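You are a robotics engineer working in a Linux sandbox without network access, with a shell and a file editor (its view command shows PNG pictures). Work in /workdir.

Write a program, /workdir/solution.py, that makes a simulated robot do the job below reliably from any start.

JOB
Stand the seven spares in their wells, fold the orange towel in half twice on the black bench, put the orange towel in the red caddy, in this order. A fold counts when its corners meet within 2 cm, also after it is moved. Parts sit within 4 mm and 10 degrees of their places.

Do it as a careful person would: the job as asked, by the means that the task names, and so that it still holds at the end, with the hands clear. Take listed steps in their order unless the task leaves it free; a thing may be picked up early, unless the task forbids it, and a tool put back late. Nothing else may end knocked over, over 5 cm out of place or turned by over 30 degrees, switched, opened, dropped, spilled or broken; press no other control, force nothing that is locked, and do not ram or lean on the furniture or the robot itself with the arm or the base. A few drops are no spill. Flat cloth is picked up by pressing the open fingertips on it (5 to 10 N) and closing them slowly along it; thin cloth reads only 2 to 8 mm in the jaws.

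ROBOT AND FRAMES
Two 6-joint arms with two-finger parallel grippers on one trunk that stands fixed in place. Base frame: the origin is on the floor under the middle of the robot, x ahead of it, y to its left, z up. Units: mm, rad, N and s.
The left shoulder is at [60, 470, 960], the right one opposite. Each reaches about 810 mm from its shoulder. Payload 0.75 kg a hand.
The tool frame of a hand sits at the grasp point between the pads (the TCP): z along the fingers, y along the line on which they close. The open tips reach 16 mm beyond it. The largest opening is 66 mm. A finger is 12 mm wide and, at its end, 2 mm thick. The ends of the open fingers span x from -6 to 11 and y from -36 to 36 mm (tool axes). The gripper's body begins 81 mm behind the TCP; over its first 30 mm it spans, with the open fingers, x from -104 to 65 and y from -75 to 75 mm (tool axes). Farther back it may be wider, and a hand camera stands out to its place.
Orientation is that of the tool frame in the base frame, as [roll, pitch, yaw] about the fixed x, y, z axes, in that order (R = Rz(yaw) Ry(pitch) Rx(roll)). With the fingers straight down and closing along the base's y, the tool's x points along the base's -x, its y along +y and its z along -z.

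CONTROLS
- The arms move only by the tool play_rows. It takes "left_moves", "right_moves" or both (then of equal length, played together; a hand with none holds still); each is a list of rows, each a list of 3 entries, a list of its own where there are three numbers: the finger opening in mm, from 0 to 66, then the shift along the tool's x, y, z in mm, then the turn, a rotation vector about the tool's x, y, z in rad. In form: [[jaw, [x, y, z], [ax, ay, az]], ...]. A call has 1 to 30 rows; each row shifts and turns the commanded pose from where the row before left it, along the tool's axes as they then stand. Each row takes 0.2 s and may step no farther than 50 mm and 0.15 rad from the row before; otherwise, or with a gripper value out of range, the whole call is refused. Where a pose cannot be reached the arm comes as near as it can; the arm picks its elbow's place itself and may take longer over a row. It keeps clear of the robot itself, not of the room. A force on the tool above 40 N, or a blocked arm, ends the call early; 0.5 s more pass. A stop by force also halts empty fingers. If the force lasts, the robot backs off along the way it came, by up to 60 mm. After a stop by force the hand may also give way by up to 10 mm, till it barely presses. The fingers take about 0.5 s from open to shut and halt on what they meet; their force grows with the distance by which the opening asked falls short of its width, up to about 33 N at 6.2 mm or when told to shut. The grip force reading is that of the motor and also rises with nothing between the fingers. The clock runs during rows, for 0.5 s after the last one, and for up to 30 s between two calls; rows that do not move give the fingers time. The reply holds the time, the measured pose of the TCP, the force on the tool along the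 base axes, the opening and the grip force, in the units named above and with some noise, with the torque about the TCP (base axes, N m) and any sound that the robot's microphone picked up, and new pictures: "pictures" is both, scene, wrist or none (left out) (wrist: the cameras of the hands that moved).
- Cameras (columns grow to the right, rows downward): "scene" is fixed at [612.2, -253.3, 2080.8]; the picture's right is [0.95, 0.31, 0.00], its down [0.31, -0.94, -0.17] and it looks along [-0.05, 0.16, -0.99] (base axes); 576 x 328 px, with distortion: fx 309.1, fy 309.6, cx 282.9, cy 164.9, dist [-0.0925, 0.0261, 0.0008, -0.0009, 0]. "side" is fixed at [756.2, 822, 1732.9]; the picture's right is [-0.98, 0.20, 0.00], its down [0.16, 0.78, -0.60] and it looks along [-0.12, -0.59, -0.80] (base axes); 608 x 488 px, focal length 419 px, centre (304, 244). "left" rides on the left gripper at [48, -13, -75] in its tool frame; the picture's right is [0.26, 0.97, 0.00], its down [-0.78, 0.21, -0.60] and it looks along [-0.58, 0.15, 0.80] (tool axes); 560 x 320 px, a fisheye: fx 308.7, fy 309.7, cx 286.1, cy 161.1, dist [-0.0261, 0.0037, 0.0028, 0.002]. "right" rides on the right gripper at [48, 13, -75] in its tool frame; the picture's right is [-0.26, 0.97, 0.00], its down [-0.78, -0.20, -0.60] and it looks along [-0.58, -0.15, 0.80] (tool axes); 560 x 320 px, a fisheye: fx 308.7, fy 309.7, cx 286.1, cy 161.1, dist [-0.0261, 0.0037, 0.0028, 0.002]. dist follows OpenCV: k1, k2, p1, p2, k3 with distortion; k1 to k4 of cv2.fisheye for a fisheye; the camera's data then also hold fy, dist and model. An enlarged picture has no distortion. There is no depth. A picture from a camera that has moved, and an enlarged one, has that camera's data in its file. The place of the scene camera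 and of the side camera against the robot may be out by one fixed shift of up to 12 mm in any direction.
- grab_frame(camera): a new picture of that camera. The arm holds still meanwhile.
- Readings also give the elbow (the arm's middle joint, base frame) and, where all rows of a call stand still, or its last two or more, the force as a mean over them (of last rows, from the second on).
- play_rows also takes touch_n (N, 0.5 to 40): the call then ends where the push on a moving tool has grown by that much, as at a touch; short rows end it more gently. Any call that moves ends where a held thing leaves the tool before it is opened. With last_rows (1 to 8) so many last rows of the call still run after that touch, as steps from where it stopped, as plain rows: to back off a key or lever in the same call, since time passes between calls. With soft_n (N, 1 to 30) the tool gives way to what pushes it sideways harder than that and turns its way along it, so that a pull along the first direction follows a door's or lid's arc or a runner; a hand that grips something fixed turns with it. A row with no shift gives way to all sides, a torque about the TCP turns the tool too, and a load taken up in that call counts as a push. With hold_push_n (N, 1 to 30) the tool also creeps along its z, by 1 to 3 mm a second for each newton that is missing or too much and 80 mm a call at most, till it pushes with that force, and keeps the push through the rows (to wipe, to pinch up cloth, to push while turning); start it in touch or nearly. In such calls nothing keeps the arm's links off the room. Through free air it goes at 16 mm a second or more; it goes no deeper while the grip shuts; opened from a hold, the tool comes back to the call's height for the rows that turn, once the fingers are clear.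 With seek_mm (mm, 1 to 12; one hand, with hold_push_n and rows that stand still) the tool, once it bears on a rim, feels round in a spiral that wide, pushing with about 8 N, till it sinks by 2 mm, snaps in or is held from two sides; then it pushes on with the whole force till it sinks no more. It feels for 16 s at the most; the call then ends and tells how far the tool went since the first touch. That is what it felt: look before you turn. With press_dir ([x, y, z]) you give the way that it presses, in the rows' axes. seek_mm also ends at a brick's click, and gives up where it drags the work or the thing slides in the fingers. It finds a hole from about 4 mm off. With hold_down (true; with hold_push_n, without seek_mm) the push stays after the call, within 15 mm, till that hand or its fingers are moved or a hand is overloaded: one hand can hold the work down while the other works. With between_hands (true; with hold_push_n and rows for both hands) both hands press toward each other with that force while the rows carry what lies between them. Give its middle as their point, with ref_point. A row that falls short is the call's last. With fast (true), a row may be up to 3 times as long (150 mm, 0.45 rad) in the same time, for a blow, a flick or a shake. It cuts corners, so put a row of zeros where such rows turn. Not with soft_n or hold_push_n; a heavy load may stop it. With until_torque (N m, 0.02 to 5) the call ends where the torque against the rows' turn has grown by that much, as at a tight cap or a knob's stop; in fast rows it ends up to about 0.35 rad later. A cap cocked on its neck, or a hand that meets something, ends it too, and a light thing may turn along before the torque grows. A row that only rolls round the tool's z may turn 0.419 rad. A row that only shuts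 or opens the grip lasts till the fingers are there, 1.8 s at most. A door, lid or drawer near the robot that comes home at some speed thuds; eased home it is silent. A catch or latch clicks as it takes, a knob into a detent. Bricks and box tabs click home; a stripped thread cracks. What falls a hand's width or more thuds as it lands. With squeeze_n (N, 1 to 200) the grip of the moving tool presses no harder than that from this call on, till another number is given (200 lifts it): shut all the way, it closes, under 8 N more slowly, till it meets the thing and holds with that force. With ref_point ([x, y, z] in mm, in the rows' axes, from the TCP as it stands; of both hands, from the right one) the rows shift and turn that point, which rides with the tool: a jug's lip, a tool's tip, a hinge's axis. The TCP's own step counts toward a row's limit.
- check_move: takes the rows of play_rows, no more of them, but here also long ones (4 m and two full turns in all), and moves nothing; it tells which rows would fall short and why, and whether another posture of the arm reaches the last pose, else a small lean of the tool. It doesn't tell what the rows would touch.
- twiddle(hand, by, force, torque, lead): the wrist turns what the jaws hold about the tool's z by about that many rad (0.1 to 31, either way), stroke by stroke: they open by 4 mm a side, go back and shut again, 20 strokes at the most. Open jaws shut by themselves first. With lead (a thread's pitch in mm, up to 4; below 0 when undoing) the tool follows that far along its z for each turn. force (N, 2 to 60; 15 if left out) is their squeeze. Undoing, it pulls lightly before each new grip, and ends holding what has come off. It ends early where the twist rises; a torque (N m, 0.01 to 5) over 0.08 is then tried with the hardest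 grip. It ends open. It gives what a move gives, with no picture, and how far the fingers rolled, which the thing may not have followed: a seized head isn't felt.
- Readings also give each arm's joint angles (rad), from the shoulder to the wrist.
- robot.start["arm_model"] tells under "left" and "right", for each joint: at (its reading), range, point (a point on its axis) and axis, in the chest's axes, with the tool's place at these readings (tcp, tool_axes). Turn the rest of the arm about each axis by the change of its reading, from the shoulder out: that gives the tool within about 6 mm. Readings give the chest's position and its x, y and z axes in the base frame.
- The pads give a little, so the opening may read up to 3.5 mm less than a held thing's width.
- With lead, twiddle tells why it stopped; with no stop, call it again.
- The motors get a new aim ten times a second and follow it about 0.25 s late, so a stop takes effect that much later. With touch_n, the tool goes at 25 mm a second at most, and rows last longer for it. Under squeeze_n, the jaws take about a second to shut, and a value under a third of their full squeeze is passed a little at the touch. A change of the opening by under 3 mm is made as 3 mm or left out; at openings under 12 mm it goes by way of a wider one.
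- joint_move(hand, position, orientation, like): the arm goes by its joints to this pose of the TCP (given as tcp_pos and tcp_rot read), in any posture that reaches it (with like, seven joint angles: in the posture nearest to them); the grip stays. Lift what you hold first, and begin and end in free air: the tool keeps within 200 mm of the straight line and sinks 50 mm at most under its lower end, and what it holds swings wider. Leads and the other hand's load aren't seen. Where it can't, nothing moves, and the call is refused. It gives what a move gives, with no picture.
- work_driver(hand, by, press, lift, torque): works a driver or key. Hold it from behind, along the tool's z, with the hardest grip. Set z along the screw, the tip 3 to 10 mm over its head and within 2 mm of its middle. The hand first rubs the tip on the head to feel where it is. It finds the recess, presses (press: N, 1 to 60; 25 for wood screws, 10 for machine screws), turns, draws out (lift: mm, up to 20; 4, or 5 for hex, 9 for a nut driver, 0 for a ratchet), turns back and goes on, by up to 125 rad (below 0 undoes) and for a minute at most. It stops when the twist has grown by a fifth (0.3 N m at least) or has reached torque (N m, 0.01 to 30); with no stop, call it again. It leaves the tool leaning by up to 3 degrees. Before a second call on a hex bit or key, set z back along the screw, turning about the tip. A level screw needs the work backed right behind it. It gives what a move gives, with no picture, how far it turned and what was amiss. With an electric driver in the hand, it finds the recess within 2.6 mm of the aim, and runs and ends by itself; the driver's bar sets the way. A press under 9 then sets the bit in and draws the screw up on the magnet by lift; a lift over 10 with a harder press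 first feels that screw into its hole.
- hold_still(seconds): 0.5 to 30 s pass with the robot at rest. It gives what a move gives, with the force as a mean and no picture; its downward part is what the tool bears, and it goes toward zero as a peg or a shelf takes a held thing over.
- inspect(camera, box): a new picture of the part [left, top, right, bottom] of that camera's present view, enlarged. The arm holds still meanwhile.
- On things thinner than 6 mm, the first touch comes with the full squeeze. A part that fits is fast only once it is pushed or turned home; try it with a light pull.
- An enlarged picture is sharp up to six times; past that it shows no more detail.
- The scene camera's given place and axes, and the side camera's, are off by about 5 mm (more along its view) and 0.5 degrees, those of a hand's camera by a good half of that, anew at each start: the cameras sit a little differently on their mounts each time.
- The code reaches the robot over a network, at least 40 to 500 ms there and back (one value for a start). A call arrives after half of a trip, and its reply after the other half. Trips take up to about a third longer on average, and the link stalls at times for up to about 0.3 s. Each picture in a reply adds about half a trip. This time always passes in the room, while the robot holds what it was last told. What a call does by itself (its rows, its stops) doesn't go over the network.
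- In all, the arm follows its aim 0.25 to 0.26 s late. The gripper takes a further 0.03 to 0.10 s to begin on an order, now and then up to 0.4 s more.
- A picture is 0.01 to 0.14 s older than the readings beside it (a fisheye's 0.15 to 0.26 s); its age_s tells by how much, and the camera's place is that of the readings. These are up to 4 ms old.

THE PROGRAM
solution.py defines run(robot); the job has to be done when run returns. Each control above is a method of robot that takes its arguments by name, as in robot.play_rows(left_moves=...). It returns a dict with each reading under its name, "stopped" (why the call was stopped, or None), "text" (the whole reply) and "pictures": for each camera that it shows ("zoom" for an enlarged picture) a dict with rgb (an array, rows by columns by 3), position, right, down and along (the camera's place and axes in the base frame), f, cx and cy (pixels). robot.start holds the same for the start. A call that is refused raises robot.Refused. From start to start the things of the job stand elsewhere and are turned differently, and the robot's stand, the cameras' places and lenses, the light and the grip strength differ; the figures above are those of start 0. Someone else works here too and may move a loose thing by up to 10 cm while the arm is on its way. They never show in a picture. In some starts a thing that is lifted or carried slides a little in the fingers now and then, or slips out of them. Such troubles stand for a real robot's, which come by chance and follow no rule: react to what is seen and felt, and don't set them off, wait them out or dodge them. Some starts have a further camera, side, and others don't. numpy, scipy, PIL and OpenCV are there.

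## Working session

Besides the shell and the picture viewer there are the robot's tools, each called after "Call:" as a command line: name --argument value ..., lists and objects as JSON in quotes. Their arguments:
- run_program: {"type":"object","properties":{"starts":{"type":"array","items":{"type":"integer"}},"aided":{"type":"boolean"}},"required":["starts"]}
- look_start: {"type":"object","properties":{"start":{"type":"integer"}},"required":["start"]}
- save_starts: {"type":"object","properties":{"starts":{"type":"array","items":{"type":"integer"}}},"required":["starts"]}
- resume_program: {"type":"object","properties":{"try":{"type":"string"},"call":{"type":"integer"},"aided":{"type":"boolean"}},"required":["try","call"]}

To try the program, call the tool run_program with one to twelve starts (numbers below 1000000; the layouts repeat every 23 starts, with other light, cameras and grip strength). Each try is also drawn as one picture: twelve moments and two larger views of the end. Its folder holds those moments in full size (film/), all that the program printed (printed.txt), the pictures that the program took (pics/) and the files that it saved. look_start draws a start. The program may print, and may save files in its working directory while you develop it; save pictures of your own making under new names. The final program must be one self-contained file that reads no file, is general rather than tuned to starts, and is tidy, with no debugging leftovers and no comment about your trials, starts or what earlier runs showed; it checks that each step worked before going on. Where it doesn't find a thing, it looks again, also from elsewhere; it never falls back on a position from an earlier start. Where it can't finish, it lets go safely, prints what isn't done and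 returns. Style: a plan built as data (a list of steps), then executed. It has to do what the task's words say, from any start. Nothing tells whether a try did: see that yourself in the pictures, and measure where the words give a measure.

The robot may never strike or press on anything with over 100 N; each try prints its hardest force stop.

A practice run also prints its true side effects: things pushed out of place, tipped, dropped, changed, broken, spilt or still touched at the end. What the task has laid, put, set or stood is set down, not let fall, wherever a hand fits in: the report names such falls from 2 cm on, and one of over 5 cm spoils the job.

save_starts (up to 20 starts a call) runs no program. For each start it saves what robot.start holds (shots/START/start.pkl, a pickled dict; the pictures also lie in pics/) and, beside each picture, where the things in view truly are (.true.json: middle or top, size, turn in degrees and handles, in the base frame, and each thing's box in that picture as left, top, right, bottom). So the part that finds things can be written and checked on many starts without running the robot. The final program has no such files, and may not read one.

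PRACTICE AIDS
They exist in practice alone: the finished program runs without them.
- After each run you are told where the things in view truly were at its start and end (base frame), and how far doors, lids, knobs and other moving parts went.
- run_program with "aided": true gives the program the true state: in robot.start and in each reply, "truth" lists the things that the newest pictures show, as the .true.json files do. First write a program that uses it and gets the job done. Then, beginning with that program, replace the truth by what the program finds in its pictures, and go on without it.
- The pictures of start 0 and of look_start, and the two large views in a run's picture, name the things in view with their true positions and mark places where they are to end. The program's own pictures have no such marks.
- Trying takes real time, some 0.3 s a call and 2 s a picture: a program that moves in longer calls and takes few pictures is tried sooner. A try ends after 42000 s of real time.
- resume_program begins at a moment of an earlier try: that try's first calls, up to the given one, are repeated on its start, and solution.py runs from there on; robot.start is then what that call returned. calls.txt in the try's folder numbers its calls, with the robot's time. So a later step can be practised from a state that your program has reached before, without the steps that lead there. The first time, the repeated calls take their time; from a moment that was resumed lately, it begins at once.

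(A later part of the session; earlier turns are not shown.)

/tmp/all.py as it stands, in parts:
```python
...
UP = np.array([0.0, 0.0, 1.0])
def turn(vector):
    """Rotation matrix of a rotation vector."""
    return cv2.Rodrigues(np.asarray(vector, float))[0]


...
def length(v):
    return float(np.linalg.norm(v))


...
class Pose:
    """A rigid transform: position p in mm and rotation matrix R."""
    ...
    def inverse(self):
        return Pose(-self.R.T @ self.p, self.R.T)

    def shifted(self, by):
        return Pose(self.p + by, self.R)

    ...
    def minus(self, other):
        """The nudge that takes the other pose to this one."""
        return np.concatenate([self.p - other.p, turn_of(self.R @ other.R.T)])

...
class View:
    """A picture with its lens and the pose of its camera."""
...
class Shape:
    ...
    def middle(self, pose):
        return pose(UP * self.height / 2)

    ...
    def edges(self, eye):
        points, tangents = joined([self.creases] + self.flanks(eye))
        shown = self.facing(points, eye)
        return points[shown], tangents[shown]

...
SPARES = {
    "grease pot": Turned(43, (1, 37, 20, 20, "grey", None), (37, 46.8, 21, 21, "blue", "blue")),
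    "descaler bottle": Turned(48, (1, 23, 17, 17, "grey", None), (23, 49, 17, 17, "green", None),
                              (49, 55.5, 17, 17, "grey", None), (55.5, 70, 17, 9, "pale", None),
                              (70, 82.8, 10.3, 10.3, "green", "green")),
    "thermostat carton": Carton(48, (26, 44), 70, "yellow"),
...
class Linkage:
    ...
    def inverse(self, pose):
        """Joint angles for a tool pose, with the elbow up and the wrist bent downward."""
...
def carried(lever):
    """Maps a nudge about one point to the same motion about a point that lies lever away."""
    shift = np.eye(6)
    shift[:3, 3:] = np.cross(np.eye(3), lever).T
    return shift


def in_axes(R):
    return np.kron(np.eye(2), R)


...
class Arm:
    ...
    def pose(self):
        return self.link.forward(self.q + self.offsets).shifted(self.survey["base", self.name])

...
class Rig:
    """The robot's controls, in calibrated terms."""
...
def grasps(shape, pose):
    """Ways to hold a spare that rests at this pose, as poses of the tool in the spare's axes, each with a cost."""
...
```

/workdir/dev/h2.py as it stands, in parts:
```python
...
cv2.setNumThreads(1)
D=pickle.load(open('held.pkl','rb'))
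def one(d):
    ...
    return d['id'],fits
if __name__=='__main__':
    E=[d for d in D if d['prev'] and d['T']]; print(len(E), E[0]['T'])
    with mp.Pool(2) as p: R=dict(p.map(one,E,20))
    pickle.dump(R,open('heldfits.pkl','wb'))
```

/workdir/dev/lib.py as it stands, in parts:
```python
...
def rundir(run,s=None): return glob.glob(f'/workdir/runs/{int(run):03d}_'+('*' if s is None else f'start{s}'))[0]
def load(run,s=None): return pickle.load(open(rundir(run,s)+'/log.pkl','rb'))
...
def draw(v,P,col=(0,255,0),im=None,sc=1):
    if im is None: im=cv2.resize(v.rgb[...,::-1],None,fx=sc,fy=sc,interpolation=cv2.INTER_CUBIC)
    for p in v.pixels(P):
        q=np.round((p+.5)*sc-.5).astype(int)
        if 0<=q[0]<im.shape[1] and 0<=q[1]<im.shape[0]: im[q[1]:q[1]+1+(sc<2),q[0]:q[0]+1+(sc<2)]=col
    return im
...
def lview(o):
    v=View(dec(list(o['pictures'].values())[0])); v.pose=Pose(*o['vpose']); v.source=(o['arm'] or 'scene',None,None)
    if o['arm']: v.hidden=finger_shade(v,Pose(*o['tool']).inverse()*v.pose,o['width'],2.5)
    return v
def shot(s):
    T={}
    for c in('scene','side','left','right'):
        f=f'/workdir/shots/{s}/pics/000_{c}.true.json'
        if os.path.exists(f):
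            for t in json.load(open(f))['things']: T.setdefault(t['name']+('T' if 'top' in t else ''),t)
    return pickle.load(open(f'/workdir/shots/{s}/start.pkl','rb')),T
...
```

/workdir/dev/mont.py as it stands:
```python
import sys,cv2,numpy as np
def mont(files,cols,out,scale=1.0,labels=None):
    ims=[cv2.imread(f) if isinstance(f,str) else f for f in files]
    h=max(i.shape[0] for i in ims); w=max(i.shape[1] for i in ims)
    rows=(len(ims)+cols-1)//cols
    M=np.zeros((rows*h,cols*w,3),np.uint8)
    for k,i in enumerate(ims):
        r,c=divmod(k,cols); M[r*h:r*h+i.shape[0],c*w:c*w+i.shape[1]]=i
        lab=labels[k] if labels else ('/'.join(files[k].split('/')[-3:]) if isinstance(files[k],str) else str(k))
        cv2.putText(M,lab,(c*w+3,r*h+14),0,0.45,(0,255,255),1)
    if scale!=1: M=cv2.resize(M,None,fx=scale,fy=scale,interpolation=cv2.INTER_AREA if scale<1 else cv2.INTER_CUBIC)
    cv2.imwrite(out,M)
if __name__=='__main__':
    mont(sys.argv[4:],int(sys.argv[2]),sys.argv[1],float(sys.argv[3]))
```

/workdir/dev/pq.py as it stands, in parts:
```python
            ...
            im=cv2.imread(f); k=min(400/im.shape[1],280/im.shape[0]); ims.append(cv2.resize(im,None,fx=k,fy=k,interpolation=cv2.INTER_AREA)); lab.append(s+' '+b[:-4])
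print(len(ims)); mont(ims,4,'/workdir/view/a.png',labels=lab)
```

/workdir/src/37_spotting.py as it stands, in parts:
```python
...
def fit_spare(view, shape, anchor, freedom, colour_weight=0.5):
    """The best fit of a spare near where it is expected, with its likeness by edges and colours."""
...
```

```bash
cd /workdir/dev && cat > h3.py <<'E'
from lib import *
D=pickle.load(open('held.pkl','rb')); R=pickle.load(open('heldfits.pkl','rb'))
off={}
for d in D:
    if d['T']: off.setdefault((d['id'][:2],d['o']['arm']),[]).append(SPARES[d['o']['name']].middle(Pose(*d['o']['fit']))-d['T']['centre'])
off={k:np.median(v,axis=0) for k,v in off.items()}
def err(d,f):
    p=Pose(f[3],f[4]); return length(SPARES[d['o']['name']].middle(p)-d['T']['centre']-off[d['id'][:2],d['o']['arm']]),abs(np.degrees(np.arccos(min(p.R[2,2],1)))-d['T']['tilt'])
def good(d,f): e=err(d,f); return e[0]<6 and e[1]<5
def change(d,f):
    p=Pose(*d['o']['tool']).inverse()*Pose(f[3],f[4]); h=Pose(*d['prev']); S=SPARES[d['o']['name']]
    return length(S.middle(p)-S.middle(h)),length(p.minus(h)[3:])
if __name__=='__main__':
  for name in SPARES:
    E=[d for d in D if d['id'] in R and d['o']['name']==name]
    stay=[d for d in E if good(d,R[d['id']][0])]
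    l0=np.array([R[d['id']][0][0] for d in stay]); lb=np.array([max([f[0] for f in R[d['id']] if not good(d,f)]+[0]) for d in stay])
    print(name,len(E),len(stay),'true',np.percentile(l0,[0,2,10,50]),'false',np.percentile(lb,[50,90,98,100]),'ratio',np.sort(lb/l0)[-4:])
    for d in E:
        F=R[d['id']]
        if not good(d,F[0]):
            g=max([f for f in F if good(d,f)],key=lambda f:f[0],default=None); b=max([f for f in F if not good(d,f)],key=lambda f:f[0])
            if g is None or g[0]<1.5*b[0] or change(d,g)[1]>0.15:
              print('    ',d['id'],'l0 %.2f'%F[0][0],'err0 %.0f %.0f'%err(d,F[0]),'good',g and '%.2f ch %.0f %.2f i%d'%(g[0],*change(d,g),[f is g for f in F].index(True)),'bad %.2f ch %.0f %.2f err %.0f %.0f'%(b[0],*change(d,b),*err(d,b)))
E
python3 h3.py
```

```text
grease pot 240 238 true [0.43 0.47 0.54 0.61] false [0.38 0.49 0.54 0.57] ratio [0.85 0.87 0.92 1.05]
     (60, 129, 100) l0 0.58 err0 6 2 good 0.50 ch 0 0.01 i1 bad 0.58 ch 0 0.00 err 6 2
     (79, 231, 69) l0 0.60 err0 7 0 good None bad 0.60 ch 0 0.00 err 7 0
descaler bottle 235 234 true [0.31 0.36 0.41 0.5 ] false [0.28 0.36 0.39 0.45] ratio [0.69 0.71 0.73 0.76]
     (60, 133, 123) l0 0.18 err0 13 2 good 0.52 ch 13 0.01 i6 bad 0.35 ch 19 0.03 err 6 1
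thermostat carton 271 257 true [0.29 0.36 0.51 0.74] false [0.43 0.5  0.56 0.61] ratio [1.24 1.27 1.34 1.38]
     (78, 219, 246) l0 0.30 err0 18 27 good 0.78 ch 18 0.53 i90 bad 0.67 ch 20 0.60 err 3 6
     (78, 219, 257) l0 0.42 err0 16 34 good 0.76 ch 16 0.63 i78 bad 0.58 ch 12 0.45 err 4 8
     (78, 219, 272) l0 0.44 err0 15 30 good 0.74 ch 16 0.54 i77 bad 0.54 ch 14 0.44 err 3 6
     (78, 219, 283) l0 0.44 err0 14 31 good 0.72 ch 16 0.55 i77 bad 0.50 ch 15 0.41 err 1 7
     (78, 219, 293) l0 0.44 err0 14 29 good 0.72 ch 16 0.54 i77 bad 0.47 ch 15 0.40 err 1 8
     (78, 219, 303) l0 0.45 err0 14 30 good 0.73 ch 16 0.54 i77 bad 0.61 ch 17 0.61 err 3 5
     (78, 219, 314) l0 0.45 err0 14 29 good 0.73 ch 15 0.54 i77 bad 0.46 ch 15 0.40 err 1 8
     (78, 219, 320) l0 0.45 err0 15 30 good 0.69 ch 15 0.55 i77 bad 0.61 ch 17 0.63 err 2 5
     (78, 219, 332) l0 0.44 err0 15 31 good 0.71 ch 15 0.55 i77 bad 0.46 ch 12 0.46 err 3 5
     (78, 219, 347) l0 0.47 err0 15 32 good 0.70 ch 15 0.56 i77 bad 0.47 ch 0 0.01 err 15 32
     (78, 219, 353) l0 0.45 err0 16 33 good 0.68 ch 16 0.64 i78 bad 0.51 ch 12 0.46 err 3 7
     (78, 219, 365) l0 0.39 err0 15 30 good 0.63 ch 16 0.54 i77 bad 0.46 ch 13 0.44 err 2 6
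     (82, 238, 203) l0 0.34 err0 7 1 good 0.57 ch 8 0.06 i5 bad 0.39 ch 10 0.22 err 5 10
drain valve 228 226 true [0.37 0.44 0.5  0.62] false [0.42 0.48 0.52 0.57] ratio [0.95 0.95 0.98 1.06]
     (67, 155, 254) l0 0.58 err0 6 6 good 0.49 ch 7 0.12 i20 bad 0.58 ch 2 0.11 err 8 0
     (68, 162, 265) l0 0.21 err0 8 2 good 0.59 ch 8 0.03 i3 bad 0.40 ch 7 0.13 err 2 5
anode rod 227 226 true [0.38 0.42 0.44 0.51] false [0.35 0.41 0.46 0.6 ] ratio [0.94 0.98 0.99 1.05]
     (79, 231, 318) l0 0.53 err0 7 1 good None bad 0.53 ch 1 0.00 err 7 1
sealant stick 222 221 true [0.38 0.48 0.52 0.57] false [0.41 0.46 0.5  0.55] ratio [0.89 0.91 0.94 1.11]
     (79, 231, 385) l0 0.57 err0 7 0 good None bad 0.57 ch 1 0.01 err 7 0
lamp carton 338 324 true [0.36 0.47 0.54 0.65] false [0.52 0.59 0.61 0.64] ratio [1.19 1.19 1.24 1.62]
     (60, 122, 527) l0 0.48 err0 18 6 good 0.60 ch 13 0.13 i23 bad 0.55 ch 7 0.09 err 12 1
     (60, 122, 538) l0 0.43 err0 14 0 good 0.79 ch 12 0.01 i21 bad 0.56 ch 5 0.11 err 8 4
     (60, 122, 580) l0 0.34 err0 1 15 good 0.36 ch 2 0.20 i83 bad 0.48 ch 1 0.26 err 1 30
     (60, 122, 605) l0 0.57 err0 4 172 good None bad 0.59 ch 5 0.18 err 1 163
     (60, 122, 630) l0 0.78 err0 2 179 good None bad 0.78 ch 1 0.02 err 2 179
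     (60, 122, 632) l0 0.78 err0 1 178 good None bad 0.78 ch 1 0.02 err 1 178
     (60, 5, 487) l0 0.48 err0 13 5 good 0.67 ch 13 0.11 i23 bad 0.52 ch 6 0.02 err 7 5
     (60, 5, 496) l0 0.47 err0 13 5 good 0.59 ch 13 0.11 i23 bad 0.48 ch 13 0.45 err 16 20
     (60, 5, 638) l0 0.32 err0 17 36 good None bad 0.46 ch 19 0.60 err 13 3
     (60, 5, 640) l0 0.39 err0 13 11 good None bad 0.43 ch 13 0.12 err 2 5
     (60, 5, 648) l0 0.48 err0 13 10 good 0.53 ch 13 0.12 i23 bad 0.50 ch 5 0.15 err 12 3
     (60, 5, 651) l0 0.42 err0 29 46 good None bad 0.55 ch 13 0.12 err 22 40
     (60, 5, 734) l0 0.47 err0 12 6 good 0.61 ch 12 0.11 i23 bad 0.48 ch 6 0.01 err 7 5
     (60, 5, 736) l0 0.51 err0 17 4 good None bad 0.54 ch 6 0.03 err 12 4
```

```bash
cd /workdir/dev && cat > h4.py <<'E'
from h3 import *
ims=[];lab=[]
for d in D:
    if d['id'] in R and good(d,R[d['id']][0]):
        F=R[d['id']]; b=max([f for f in F if not good(d,f)],key=lambda f:f[0]); g=max(f[0] for f in F if good(d,f))
        if b[0]>1.1*F[0][0]:
            print(d['id'],d['o']['name'][:5],'l0 %.2f (s %.2f) good %.2f bad %.2f (s %.2f sh %.2f) ch %.0f %.2f i%d'%(F[0][0],F[0][1],g,b[0],b[1],b[2],*change(d,b),[f is b for f in F].index(True)))
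            v=lview(d['o']); S=SPARES[d['o']['name']]; im=None
            for f,c in ((F[0],(0,255,0)),(b,(255,0,255))):
                p=Pose(f[3],f[4]); im=draw(v,p(S.edges(p.inverse()(v.pose.p))[0]),c,im)
            ims.append(im[:,90:490]); lab.append(str(d['id']))
mont(ims[:16],4,'/workdir/view/a.png',labels=lab)
E
python3 h4.py
```

```text
(64, 140, 219) therm l0 0.39 (s 0.39) good 0.59 bad 0.54 (s 0.53 sh 0.74) ch 21 0.50 i80
(64, 141, 186) therm l0 0.31 (s 0.32) good 0.64 bad 0.42 (s 0.41 sh 0.75) ch 11 0.02 i6
(64, 146, 455) lamp  l0 0.36 (s 0.46) good 0.55 bad 0.59 (s 0.58 sh 1.00) ch 19 0.13 i10
(64, 146, 480) lamp  l0 0.42 (s 0.45) good 0.67 bad 0.52 (s 0.51 sh 1.00) ch 11 0.02 i6
(64, 146, 504) lamp  l0 0.51 (s 0.50) good 0.67 bad 0.56 (s 0.55 sh 1.00) ch 12 0.02 i6
(64, 47, 529) lamp  l0 0.55 (s 0.55) good 0.59 bad 0.61 (s 0.60 sh 1.00) ch 12 0.60 i51
(68, 144, 198) therm l0 0.45 (s 0.45) good 0.54 bad 0.51 (s 0.50 sh 0.71) ch 8 0.07 i86
(79, 224, 441) lamp  l0 0.50 (s 0.71) good 0.50 bad 0.56 (s 0.58 sh 1.00) ch 14 0.63 i78
(79, 226, 256) therm l0 0.36 (s 0.37) good 0.74 bad 0.43 (s 0.42 sh 1.00) ch 11 0.08 i8
(79, 227, 203) therm l0 0.31 (s 0.36) good 0.68 bad 0.39 (s 0.38 sh 0.86) ch 14 0.02 i6
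(79, 231, 544) lamp  l0 0.52 (s 0.60) good 0.52 bad 0.57 (s 0.57 sh 1.00) ch 16 1.20 i63
(79, 231, 640) lamp  l0 0.55 (s 0.63) good 0.55 bad 0.61 (s 0.62 sh 1.00) ch 11 1.21 i42
(79, 231, 709) lamp  l0 0.45 (s 0.55) good 0.45 bad 0.54 (s 0.54 sh 1.00) ch 18 1.20 i63
(79, 231, 755) lamp  l0 0.47 (s 0.54) good 0.47 bad 0.53 (s 0.54 sh 1.00) ch 12 1.05 i41
(79, 231, 778) lamp  l0 0.48 (s 0.56) good 0.48 bad 0.58 (s 0.58 sh 1.00) ch 11 1.20 i42
(79, 231, 896) lamp  l0 0.55 (s 0.62) good 0.55 bad 0.60 (s 0.60 sh 1.00) ch 11 1.21 i42
(79, 231, 1084) lamp  l0 0.48 (s 0.56) good 0.48 bad 0.54 (s 0.54 sh 1.00) ch 16 1.20 i63
(79, 231, 1109) lamp  l0 0.53 (s 0.61) good 0.53 bad 0.61 (s 0.61 sh 1.00) ch 11 1.21 i42
(79, 231, 1132) lamp  l0 0.50 (s 0.59) good 0.50 bad 0.56 (s 0.56 sh 1.00) ch 16 1.21 i63
(79, 231, 1254) lamp  l0 0.53 (s 0.62) good 0.53 bad 0.61 (s 0.61 sh 1.00) ch 11 1.21 i42
(79, 232, 224) therm l0 0.49 (s 0.48) good 0.52 bad 0.54 (s 0.55 sh 0.65) ch 20 0.49 i80
(82, 237, 407) seala l0 0.38 (s 0.41) good 0.38 bad 0.42 (s 0.44 sh 1.00) ch 3 0.11 i1
(82, 248, 206) therm l0 0.39 (s 0.40) good 0.60 bad 0.49 (s 0.48 sh 1.00) ch 5 0.10 i4
(82, 248, 233) therm l0 0.29 (s 0.32) good 0.68 bad 0.35 (s 0.42 sh 0.99) ch 31 0.01 i15
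```

View /workdir/view/a.png

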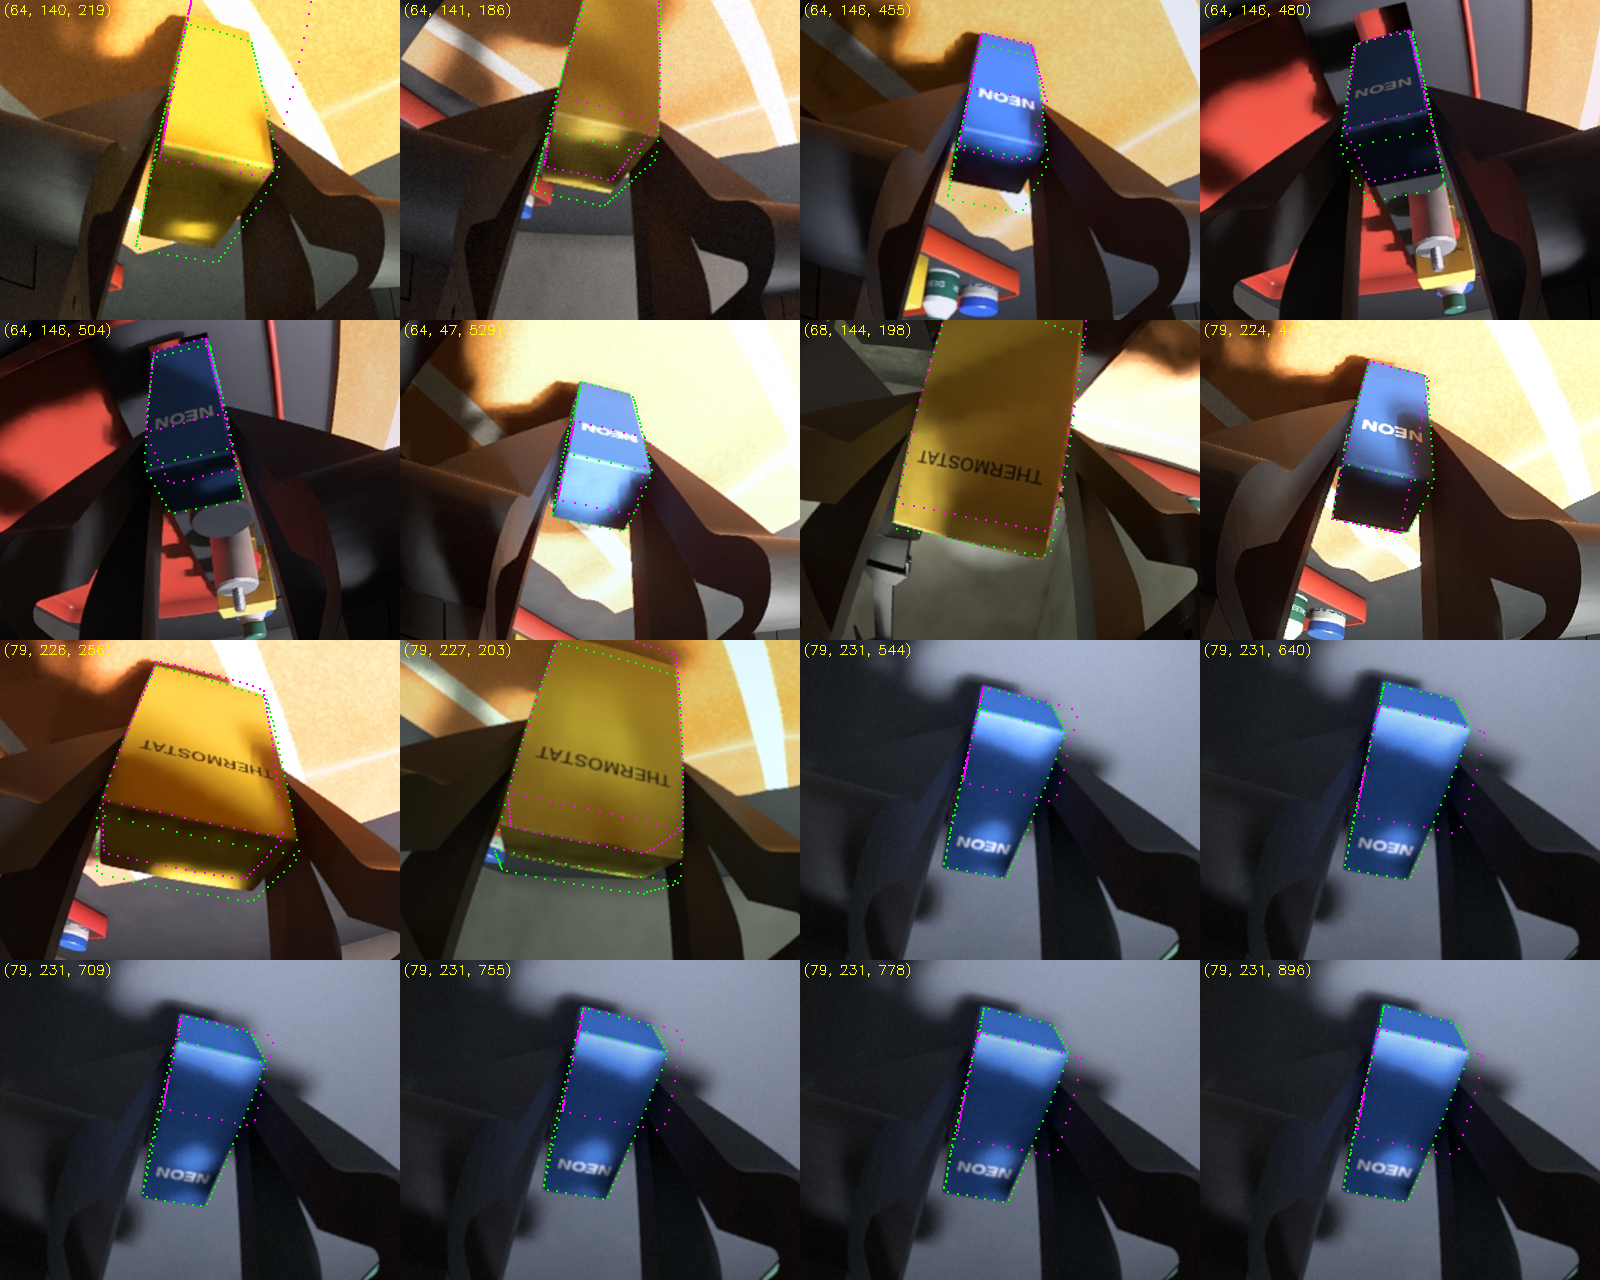

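```bash
cd /workdir/dev && cat raw.py | head -20; ls ../runs/083_start259/pics | tail -8; cat > h5.py <<'E'
from h3 import *
def choose(d,F,a,b,c,sh):
    S=SPARES[d['o']['name']]
    if max(f[0] for f in F[:24])>=(0.38 if S.round else 0.55): F=F[:24]
    w=[F[0][0]+0.02]+[f[0]*min(f[2]/F[0][2],1)**sh/(a+b*min(change(d,f)[1],c)) for f in F[1:]]
    return F[int(np.argmax(w))]
E=[d for d in D if d['id'] in R and max(f[0] for f in R[d['id']])>1.05*R[d['id']][0][0]]
for par in ((1.2,0,0,0),(1.15,.6,.6,0),(1.15,.6,.6,.5),(1.1,.6,.7,.5),(1.1,.8,.6,.5),(1.15,.5,1.,.5)):
    B=[d['id'] for d in E if not good(d,choose(d,R[d['id']],*par)) and any(good(d,f) for f in R[d['id']])]
    e=np.array([err(d,choose(d,R[d['id']],*par)) for d in E]); print(par,len(E),np.minimum(e,8).mean(0),B)
E
python3 h5.py
```

```text
from lib import *
def ckpt(run,s,n=None):
    d=rundir(run,s); n=n or max(int(re.search(r'ck(\d+)',f)[1]) for f in glob.glob(d+'/ck*.pkl'))
    class U(pickle.Unpickler):
        def persistent_load(s,i): return None if i=='ROBOT' else globals()[i]
    return U(open(f'{d}/ck{n}.pkl','rb')).load()
def rawview(w,run,s,n):
    f=glob.glob(rundir(run,s)+'/pics/%03d_*.png'%n)[0]; p=json.load(open(f[:-3]+'json')); p=p.get('camera',p) if isinstance(p.get('camera'),dict) else p; p['rgb']=cv2.imread(f)[...,::-1].copy()
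    arm={'left':w.rig.arms[0],'right':w.rig.arms[1]}.get(f.split('_')[-1][:-4]); 
    if arm: arm.width=66
    return w.rig.with_pose(View(p),arm)
def tag(**k): pass
204_zoom.json
204_zoom.png
206_left.json
206_left.png
214_left.json
214_left.png
218_left.json
218_left.png
(1.2, 0, 0, 0) 109 [1.8  1.81] [(60, 122, 580), (60, 5, 496), (60, 5, 648), (64, 146, 455)]
(1.15, 0.6, 0.6, 0) 109 [2.01 2.07] [(60, 122, 527), (60, 122, 580), (60, 5, 496), (60, 5, 648), (64, 146, 455), (78, 219, 320), (78, 219, 347), (78, 219, 353)]
(1.15, 0.6, 0.6, 0.5) 109 [2.01 2.07] [(60, 122, 527), (60, 122, 580), (60, 5, 496), (60, 5, 648), (64, 146, 455), (78, 219, 320), (78, 219, 347), (78, 219, 353)]
(1.1, 0.6, 0.7, 0.5) 109 [1.81 1.87] [(60, 122, 580), (60, 5, 648), (64, 146, 455), (78, 219, 353)]
(1.1, 0.8, 0.6, 0.5) 109 [2.05 2.06] [(60, 122, 580), (60, 5, 496), (60, 5, 648), (78, 219, 320), (78, 219, 332), (78, 219, 347), (78, 219, 353)]
(1.15, 0.5, 1.0, 0.5) 109 [1.87 1.94] [(60, 122, 527), (60, 122, 580), (60, 5, 496), (60, 5, 648), (64, 146, 455), (78, 219, 353)]
```

```bash
cd /workdir/dev && cat > h6.py <<'E'
from lib import *
import types
ims=[]
for s,ns in ((251,(227,231,236)),(259,(214,218))):
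    st,T=shot(s); rig=Rig(types.SimpleNamespace(start=st)); arm=rig.arms[0]; S=SPARES['thermostat carton']; held=None
    for n in ns:
        f=glob.glob(rundir(83,s)+'/pics/%03d_*.png'%n)[0]; p=json.load(open(f[:-3]+'json')); p=p['camera'] if isinstance(p.get('camera'),dict) else p; p['rgb']=cv2.imread(f)[...,::-1].copy(); v=View(p); v.hidden=None
        tool=v.pose*arm.mount.inverse()
        def slid(slide,tilt,pivot=Pose(),k=1):
            anchor=(tool*pivot*Pose(R=turn([0,tilt,0]))*pivot.inverse()*held).shifted(-UP*slide)
            freedom=k*carried(anchor.p-tool.p)@in_axes(tool.R)@np.diag([2.0,1.5,1.5,0.015,0.035,0.03])
            try: return fit_spare(v,S,anchor,freedom)
            except cv2.error: return types.SimpleNamespace(likeness=0)
        if held is None:
            F=[]
            for g,c in grasps(S,Pose()):
                held=g.inverse(); F.append(slid(0,0,k=2))
            b=max(F,key=lambda f:f.likeness); held=tool.inverse()*b.pose; print(s,n,b.likeness); f0=b
        else:
            F=[slid(s_,t) for s_ in (0,6,12,19,26,33,-6,-12) for t in (0,-.12,.12)]+[slid(s_,t) for s_ in (0,7) for t in np.arange(-1.5,1.6,.15)]+[slid(s_,t,Pose(held.p)) for s_ in (0,7) for t in np.arange(-.6,.65,.1)]
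            f0=F[0]; o=np.argsort([-f.likeness for f in F])[:4]; b=F[o[0]]
            print(s,n,'l0 %.2f s %.2f'%(f0.likeness,f0.score),[(i,round(F[i].likeness,2),round(F[i].share,2),round(length(F[i].pose.minus(f0.pose)[3:]),2)) for i in o.tolist()])
        im=None
        for f,c in ((f0,(0,255,0)),(b,(255,0,255))): im=draw(v,f.pose(S.edges(f.pose.inverse()(v.pose.p))[0]),c,im)
        ims.append(im)
mont(ims,3,'/workdir/view/a.png')
E
python3 h6.py; sed -n 1,60p ../src/37_spotting.py
```

```text
# ---------------------------------------------------------------- spotting the spares in pictures

HUES = {"blue": (208, 48), "green": (150, 45), "red": (0, 26), "yellow": (48, 24)}  # middle and reach, degrees
TOWEL_LIGHT = np.array([1.0, 0.55, 0.25], np.float32)  # the tint of what the towel throws onto upright faces
DIRECTIONS = 8
OVERHEAD_RANGE = 1400.0
LIKELY = 0.2  # likeness from which a spare counts as recognised


def ramp(x, low, high):
    return np.clip((x - low) / (high - low), 0, 1)


@per_view
def balanced(view):
    """The picture scaled, channel by channel, so that the bench's grey is 1."""
    rgb = cv2.GaussianBlur(view.rgb, (0, 0), 0.8).astype(np.float32)
    some = rgb[::5, ::5].reshape(-1, 3)
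    some = np.vstack([some[(some.min(axis=1) > 35) & (some.max(axis=1) < 235)], [100, 100, 100]])
    casts, cast = np.log(some / some.mean(axis=1, keepdims=True)), np.zeros(3)
    for within in (0.25, 0.12):
        distance = np.linalg.norm(casts - cast, axis=1)
        greys = distance <= max(within, distance.min())
        cast = np.median(casts[greys & (some[:, 2] >= np.percentile(some[greys, 2], 75))], axis=0)
    return rgb / (np.exp(cast) * np.median(some[greys])).astype(np.float32)


@per_view
def rarity(view):
    """For each pixel of an overview, how far its colour is too rare to be that of the towel or the caddy."""
    bins = tuple(np.moveaxis(cv2.GaussianBlur(view.rgb, (0, 0), 1.5) // 8, -1, 0))
    counts = np.bincount(np.ravel_multi_index(bins, (32,) * 3).ravel(), minlength=32 ** 3).reshape((32,) * 3)
    area = 27 * ndimage.uniform_filter(counts.astype(float), 3) * (OVERHEAD_RANGE / view.focal[0]) ** 2
    return 1 - 0.7 * ramp(area, 2500, 5000).astype(np.float32)[bins]


def colour_agreement(rgb, colours, rare):
    """How well balanced pixels agree with these of the COLOURS; glare and deep shade half agree with all."""
    hue, saturation, value = np.moveaxis(cv2.cvtColor(rgb, cv2.COLOR_RGB2HSV), -1, 0)
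    saturation = saturation * value / (value + 0.12)
    grey, bright = ramp(saturation, 0.45, 0.2), ramp(value, 1.1, 1.6)
    middle, reach = np.array([HUES.get(colour, (0, 1)) for colour in COLOURS])[colours].T
    agrees = ramp(np.abs(wrap(hue - middle, 360)), reach, reach / 2) * ramp(saturation, 0.06, 0.2)
    washed_out = ramp(saturation, 0.25, 0.12) * (0.6 * bright + 0.25 * ramp(value, 0.5, 0.3))
    agrees = np.select([colours == COLOURS.index("grey"), colours == COLOURS.index("pale")],
                       [grey, grey * (0.5 + 0.5 * bright)], np.maximum(agrees, washed_out))
    return agrees * rare


@per_view
def edge_maps(view, slack):
    """For each direction, how strong an edge runs that way within slack pixels of each pixel, from 0 to 255."""
    squares = sum((cv2.Sobel(tone, -1, 0, 1) - 1j * cv2.Sobel(tone, -1, 1, 0)) ** 2 for tone in cv2.split(tones(view)))
    power, double = step_power(np.sqrt(np.abs(squares)) / 4, tones(view)[..., 0]), np.angle(squares)
    disc = cv2.getStructuringElement(cv2.MORPH_ELLIPSE, (2 * slack + 1, 2 * slack + 1))
    maps = (power * ramp(np.cos(double - 2 * math.pi * i / DIRECTIONS), 0.55, 0.9) for i in range(DIRECTIONS))
    return np.array([cv2.dilate(cv2.convertScaleAbs(strength, alpha=255), disc) for strength in maps])


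def colour_match(view, shape, pose, shifts=np.zeros((1, 3))):Traceback (most recent call last):
  File "/workdir/dev/h6.py", line 17, in <module>
    held=g.inverse(); F.append(slid(0,0,k=2))
                               ~~~~^^^^^^^^^
  File "/workdir/dev/h6.py", line 12, in slid
    try: return fit_spare(v,S,anchor,freedom)
                ~~~~~~~~~^^^^^^^^^^^^^^^^^^^^
  File "/workdir/src/37_spotting.py", line 100, in fit_spare
    colour = float(colour_match(view, shape, fit.pose)[0]) ** colour_weight
                   ~~~~~~~~~~~~^^^^^^^^^^^^^^^^^^^^^^^
  File "/workdir/src/37_spotting.py", line 65, in colour_match
    if view.source[0] == "scene":
       ^^^^^^^^^^^
AttributeError: 'View' object has no attribute 'source'
```

View /workdir/view/a.png

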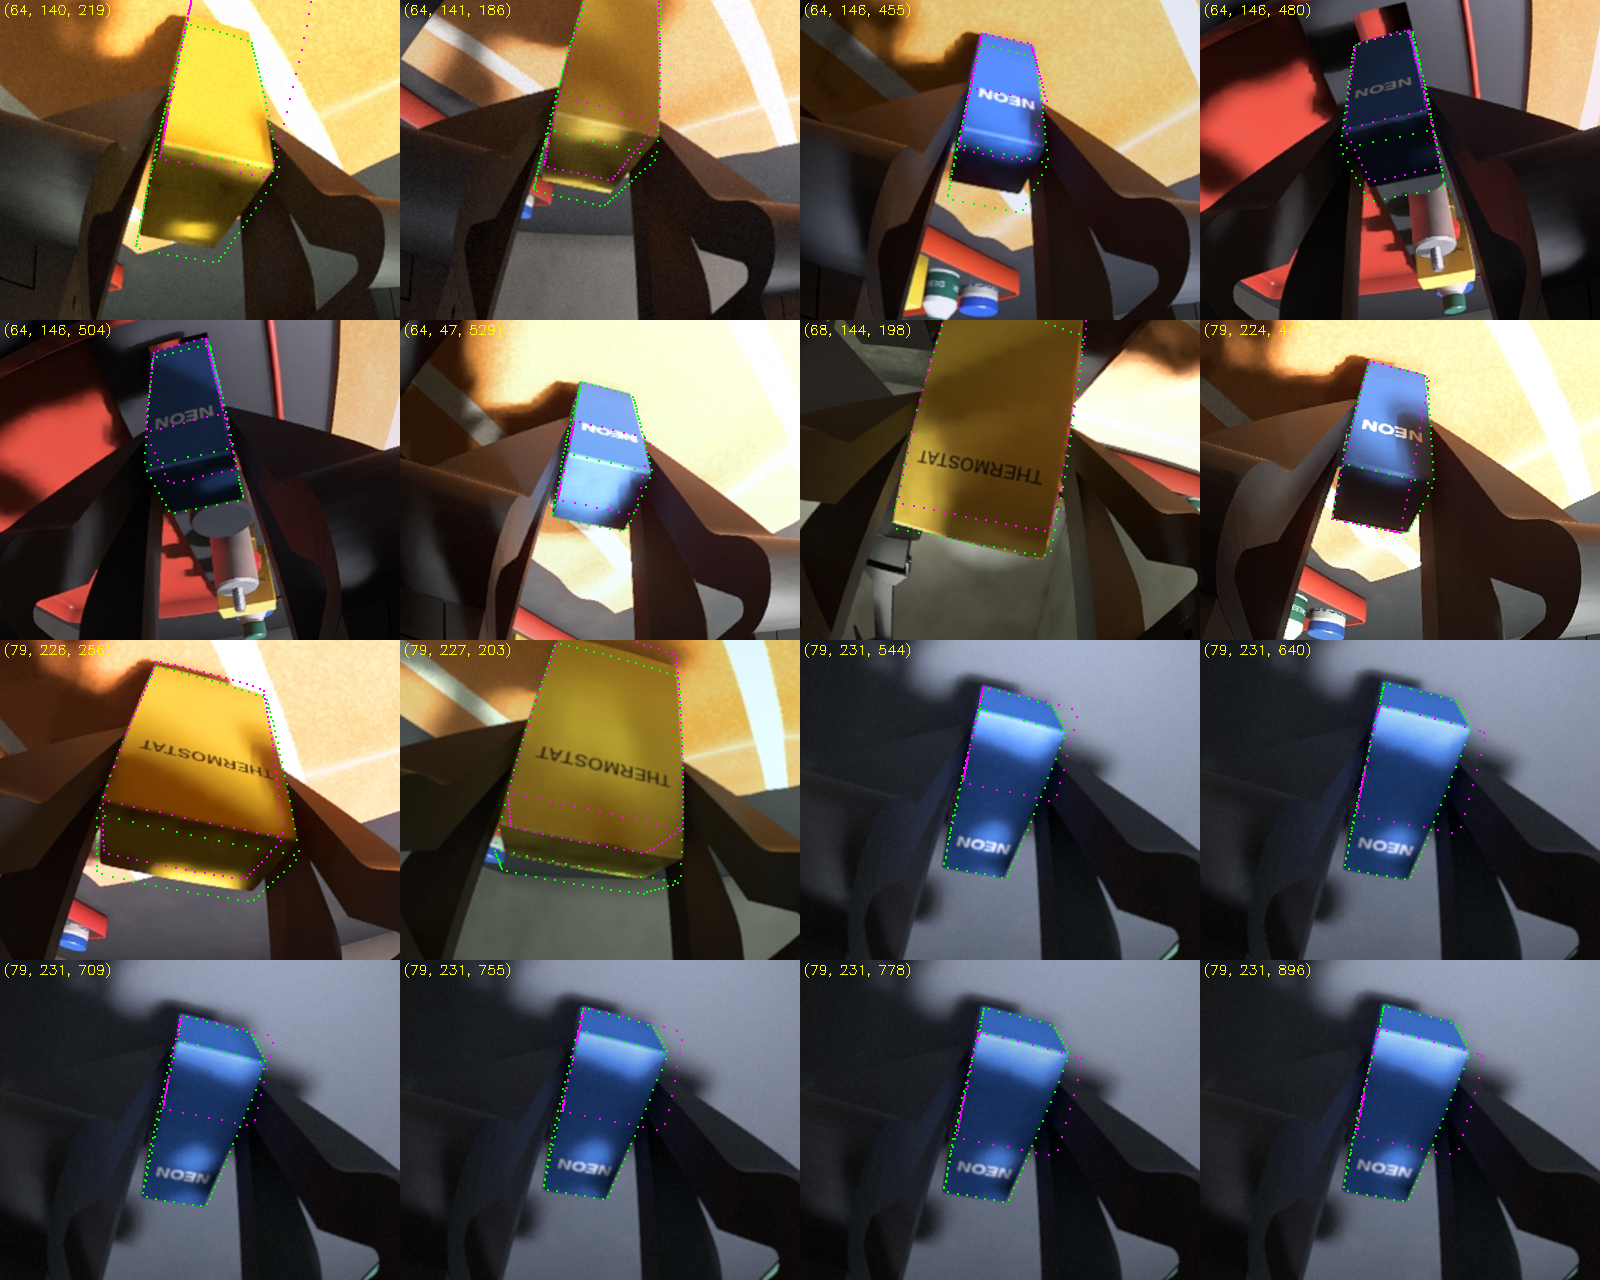

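```bash
cd /workdir/dev && sed -i 's/v.hidden=None$/v.hidden=None; v.source=("left",)/' h6.py && python3 h6.py
```

```text
251 227 0.5671014278208208
251 231 l0 0.56 s 0.56 [(34, 0.56, 1.0, 0.0), (0, 0.56, 1.0, 0.0), (72, 0.56, 1.0, 0.0), (3, 0.54, 1.0, 0.0)]
251 236 l0 0.54 s 0.53 [(5, 0.65, 1.0, 0.03), (3, 0.64, 1.0, 0.02), (55, 0.62, 1.0, 0.01), (85, 0.62, 1.0, 0.01)]
259 214 0.6634050641821975
259 218 l0 0.65 s 0.64 [(34, 0.65, 0.78, 0.0), (0, 0.65, 0.78, 0.0), (72, 0.65, 0.78, 0.0), (2, 0.65, 0.76, 0.06)]
```

View /workdir/view/a.png

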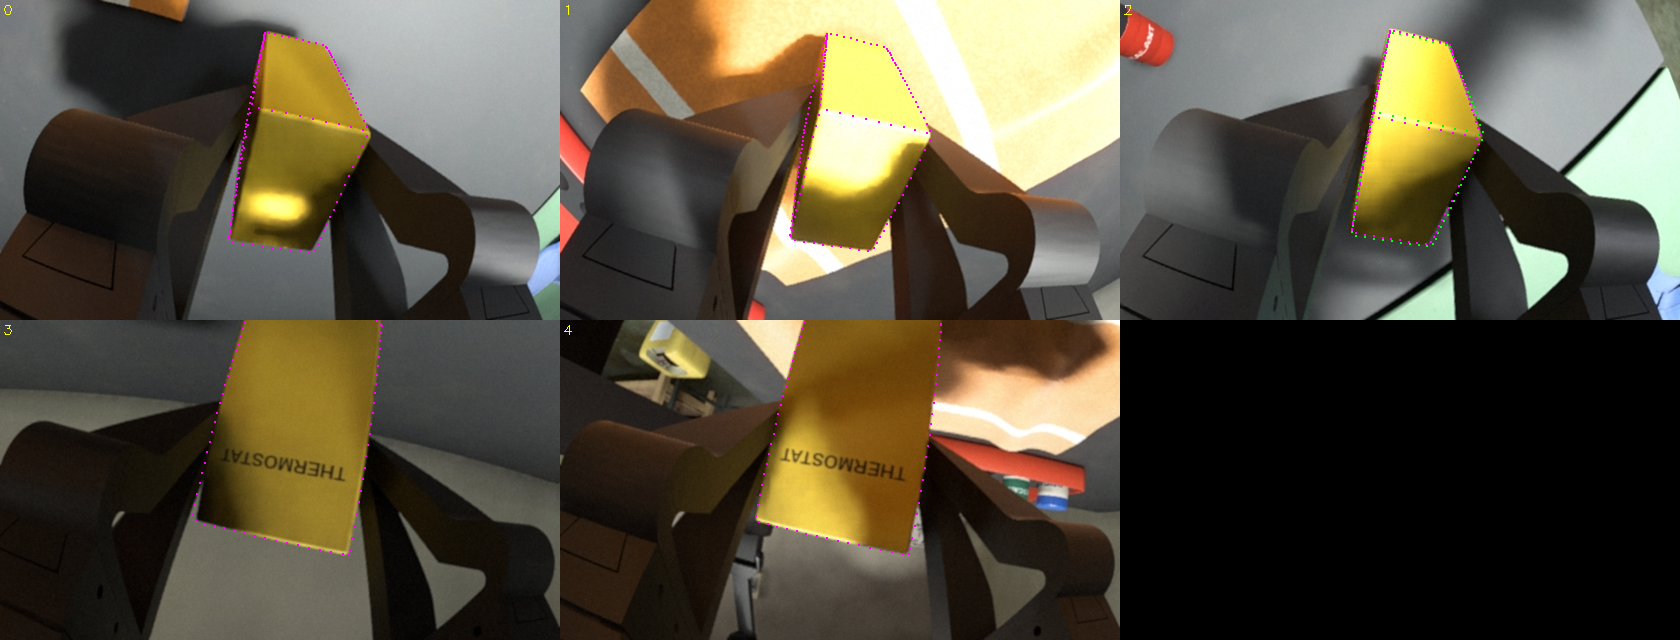

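```bash
cd /workdir/dev && sed -i 's/(227,231,236)/(227,231,236,251)/; s/^        im=None$/        im=None; print("     foot",b.pose.p,"axis",b.pose.R[:,2],"tool",tool.p,tool.R[:,2],"ease %.2f"%arm.ease(tool),arm.link.inverse(tool))/' h6.py && python3 h6.py; sed -n 226,256p ../runs/083_start251/calls.txt | tr '\n' ';'; python3 -c "
from lib import *
st,T=shot(251); print(st['chest position'],st['arm_model']['left']['range'])"
```

```text
251 227 0.5671014278208208
     foot [541.75 302.3  762.86] axis [0.01 0.   1.  ] tool [539.66 301.48 814.97] [-0.02  0.02 -1.  ] ease 0.38 [-0.34  0.72  1.3   0.02  1.15 -0.43]
251 231 l0 0.56 s 0.56 [(34, 0.56, 1.0, 0.0), (0, 0.56, 1.0, 0.0), (72, 0.56, 1.0, 0.0), (3, 0.54, 1.0, 0.0)]
     foot [391.5    3.1  765.32] axis [0.03 0.01 1.  ] tool [389.22   5.29 818.83] [-0.    0.02 -1.  ] ease 0.14 [-0.96  0.96  0.83  0.01  1.37 -0.13]
251 236 l0 0.54 s 0.53 [(5, 0.65, 1.0, 0.03), (3, 0.64, 1.0, 0.02), (55, 0.62, 1.0, 0.01), (85, 0.62, 1.0, 0.01)]
     foot [486.82 493.72 771.21] axis [0.49 0.38 0.78] tool [512.18 510.99 819.64] [-0.46 -0.34 -0.82] ease 0.18 [ 0.2   0.93  1.02 -0.25  1.76 -0.43]
251 251 l0 0.38 s 0.38 [(55, 0.65, 1.0, 0.03), (85, 0.65, 1.0, 0.03), (3, 0.65, 1.0, 0.03), (5, 0.64, 1.0, 0.03)]
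     foot [424.98 488.41 813.83] axis [0.81 0.27 0.53] tool [468.66 501.28 851.32] [-0.78 -0.25 -0.57] ease -0.11 [ 0.14  1.03  0.88 -0.17  2.18 -0.29]
259 214 0.6634050641821975
     foot [723.96 212.15 758.  ] axis [-0.02  0.03  1.  ] tool [717.95 213.1  807.  ] [ 0.73 -0.19 -0.65] ease 0.09 [-0.41  1.02  1.    0.41  0.3  -0.55]
259 218 l0 0.65 s 0.64 [(34, 0.65, 0.78, 0.0), (0, 0.65, 0.78, 0.0), (72, 0.65, 0.78, 0.0), (2, 0.65, 0.76, 0.06)]
     foot [381.75   2.67 766.24] axis [ 0.07 -0.02  1.  ] tool [385.22   7.73 815.45] [-0.32 -0.69 -0.65] ease 0.27 [-0.69  0.83  1.35 -1.05  1.01  1.84]
226 424.1 s play_rows;227 425.6 s play_rows;228 430.6 s play_rows;229 431.0 s inspect;230 431.6 s grab_frame;231 432.3 s inspect;232 432.9 s inspect;233 433.5 s inspect;234 434.0 s inspect;235 434.6 s inspect;236 440.1 s play_rows;237 440.6 s grab_frame;238 442.3 s play_rows;239 444.4 s play_rows;240 444.7 s grab_frame;241 447.4 s play_rows;242 449.5 s play_rows;243 451.8 s play_rows;244 452.1 s grab_frame;245 454.3 s play_rows;246 460.6 s play_rows;247 462.7 s play_rows;248 463.1 s grab_frame;249 465.8 s play_rows;250 468.1 s play_rows;251 469.4 s play_rows;252 471.5 s play_rows;253 473.3 s play_rows;254 475.2 s play_rows;255 475.6 s grab_frame;256 479.7 s play_rows;[0.1, -0.1, 959.9] [[-3.05433, 3.05433], [-1.81514, 1.22173], [0.0, 0.0], [0.03491, 3.10669], [-3.05433, 3.05433], [-1.8326, 2.19911], [-3.05433, 3.05433]]
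```

```bash
cd /workdir && cat dev/ed.py; grep -n "held" src/80_scene.py; sed -n 76,84p src/35_spares.py; sed -n 98,125p src/35_spares.py
```

```text
def sub(f,a,b):
    f=find(f); s=open(f).read(); assert s.count(a)==1,(f,a[:80],s.count(a)); open(f,'w').write(s.replace(a,b))
def find(f):
    import glob
    return f if '/' in f else glob.glob('/workdir/src/'+f+'*')[0]
def swap(f,name,new):
    """replace top-level def/class, or 'Class.method'"""
    import ast
    f=find(f); s=open(f).read(); body=ast.parse(s).body
    for part in name.split('.'):
        node=[n for n in body if getattr(n,'name',None)==part][0]; body=node.body
    L=s.split('\n'); a=min([node.lineno]+[d.lineno for d in node.decorator_list])-1; b=node.end_lineno
    if not new:
        while b<len(L)-1 and not L[b].strip(): b+=1
    open(f,'w').write('\n'.join(L[:a]+(new.rstrip('\n').lstrip('\n').split('\n') if new else [])+L[b:]))
13:        self.hop = self.held = None

    @staticmethod
    def band_spots(start, end, colour):
        spots = []
        profile, _ = line_edge(start, end, 6)
        dr, dz = np.subtract(end, start) / len(profile)
        for r, z in profile:
            points, tangents = ring_edge([0, 0, z], r, 7)
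            areas = (np.cross(tangents, UP) * dz - UP * dr) * 2 * math.pi * r / len(points)
                for side in (-1, 1):
                    out = level(heading(eye) + side * math.acos(cosine))
                    lines.append(line_edge(out * r0 + UP * low, out * r1 + UP * high, 3.0 * length(eye) / away))
        return lines


class Carton(Shape):
    """A box-shaped spare of one colour."""

    round = False

    def __init__(self, grip_height, sides, height, colour):
        self.half, self.height, self.grip_height = np.array(sides) / 2, height, grip_height
        self.radius = length(self.half)
        foot = np.column_stack([CORNER_SIGNS * self.half, np.zeros(4)])
        top = foot + UP * height
        self.creases = joined([line_edge(a, b, 3.0) for i in range(4)
                               for a, b in ((foot[i - 1], foot[i]), (top[i - 1], top[i]), (foot[i], top[i]))])
        faces = [(foot[i - 1], foot[i] - foot[i - 1], UP * height) for i in range(4)]
        faces += [(top[2], top[3] - top[2], top[1] - top[2]), (foot[2], foot[1] - foot[2], foot[3] - foot[2])]
        grid = np.array(list(itertools.product((0.12, 0.37, 0.63, 0.88), repeat=2)))
        self.spots = joined([(corner + grid @ [a, b], np.tile(np.cross(a, b) / 16, (16, 1)),
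                              np.full(16, COLOURS.index(colour))) for corner, a, b in faces])
        self.stances = {"standing": [Pose()], "upside down": [],
                        "lying": [self.lying(0, self.half[0]), self.lying(math.pi / 2, self.half[1])][:len(set(sides))]}

    def period(self, stance):
        return math.pi / 2 if stance == "standing" and self.half[0] == self.half[1] else math.pi
```

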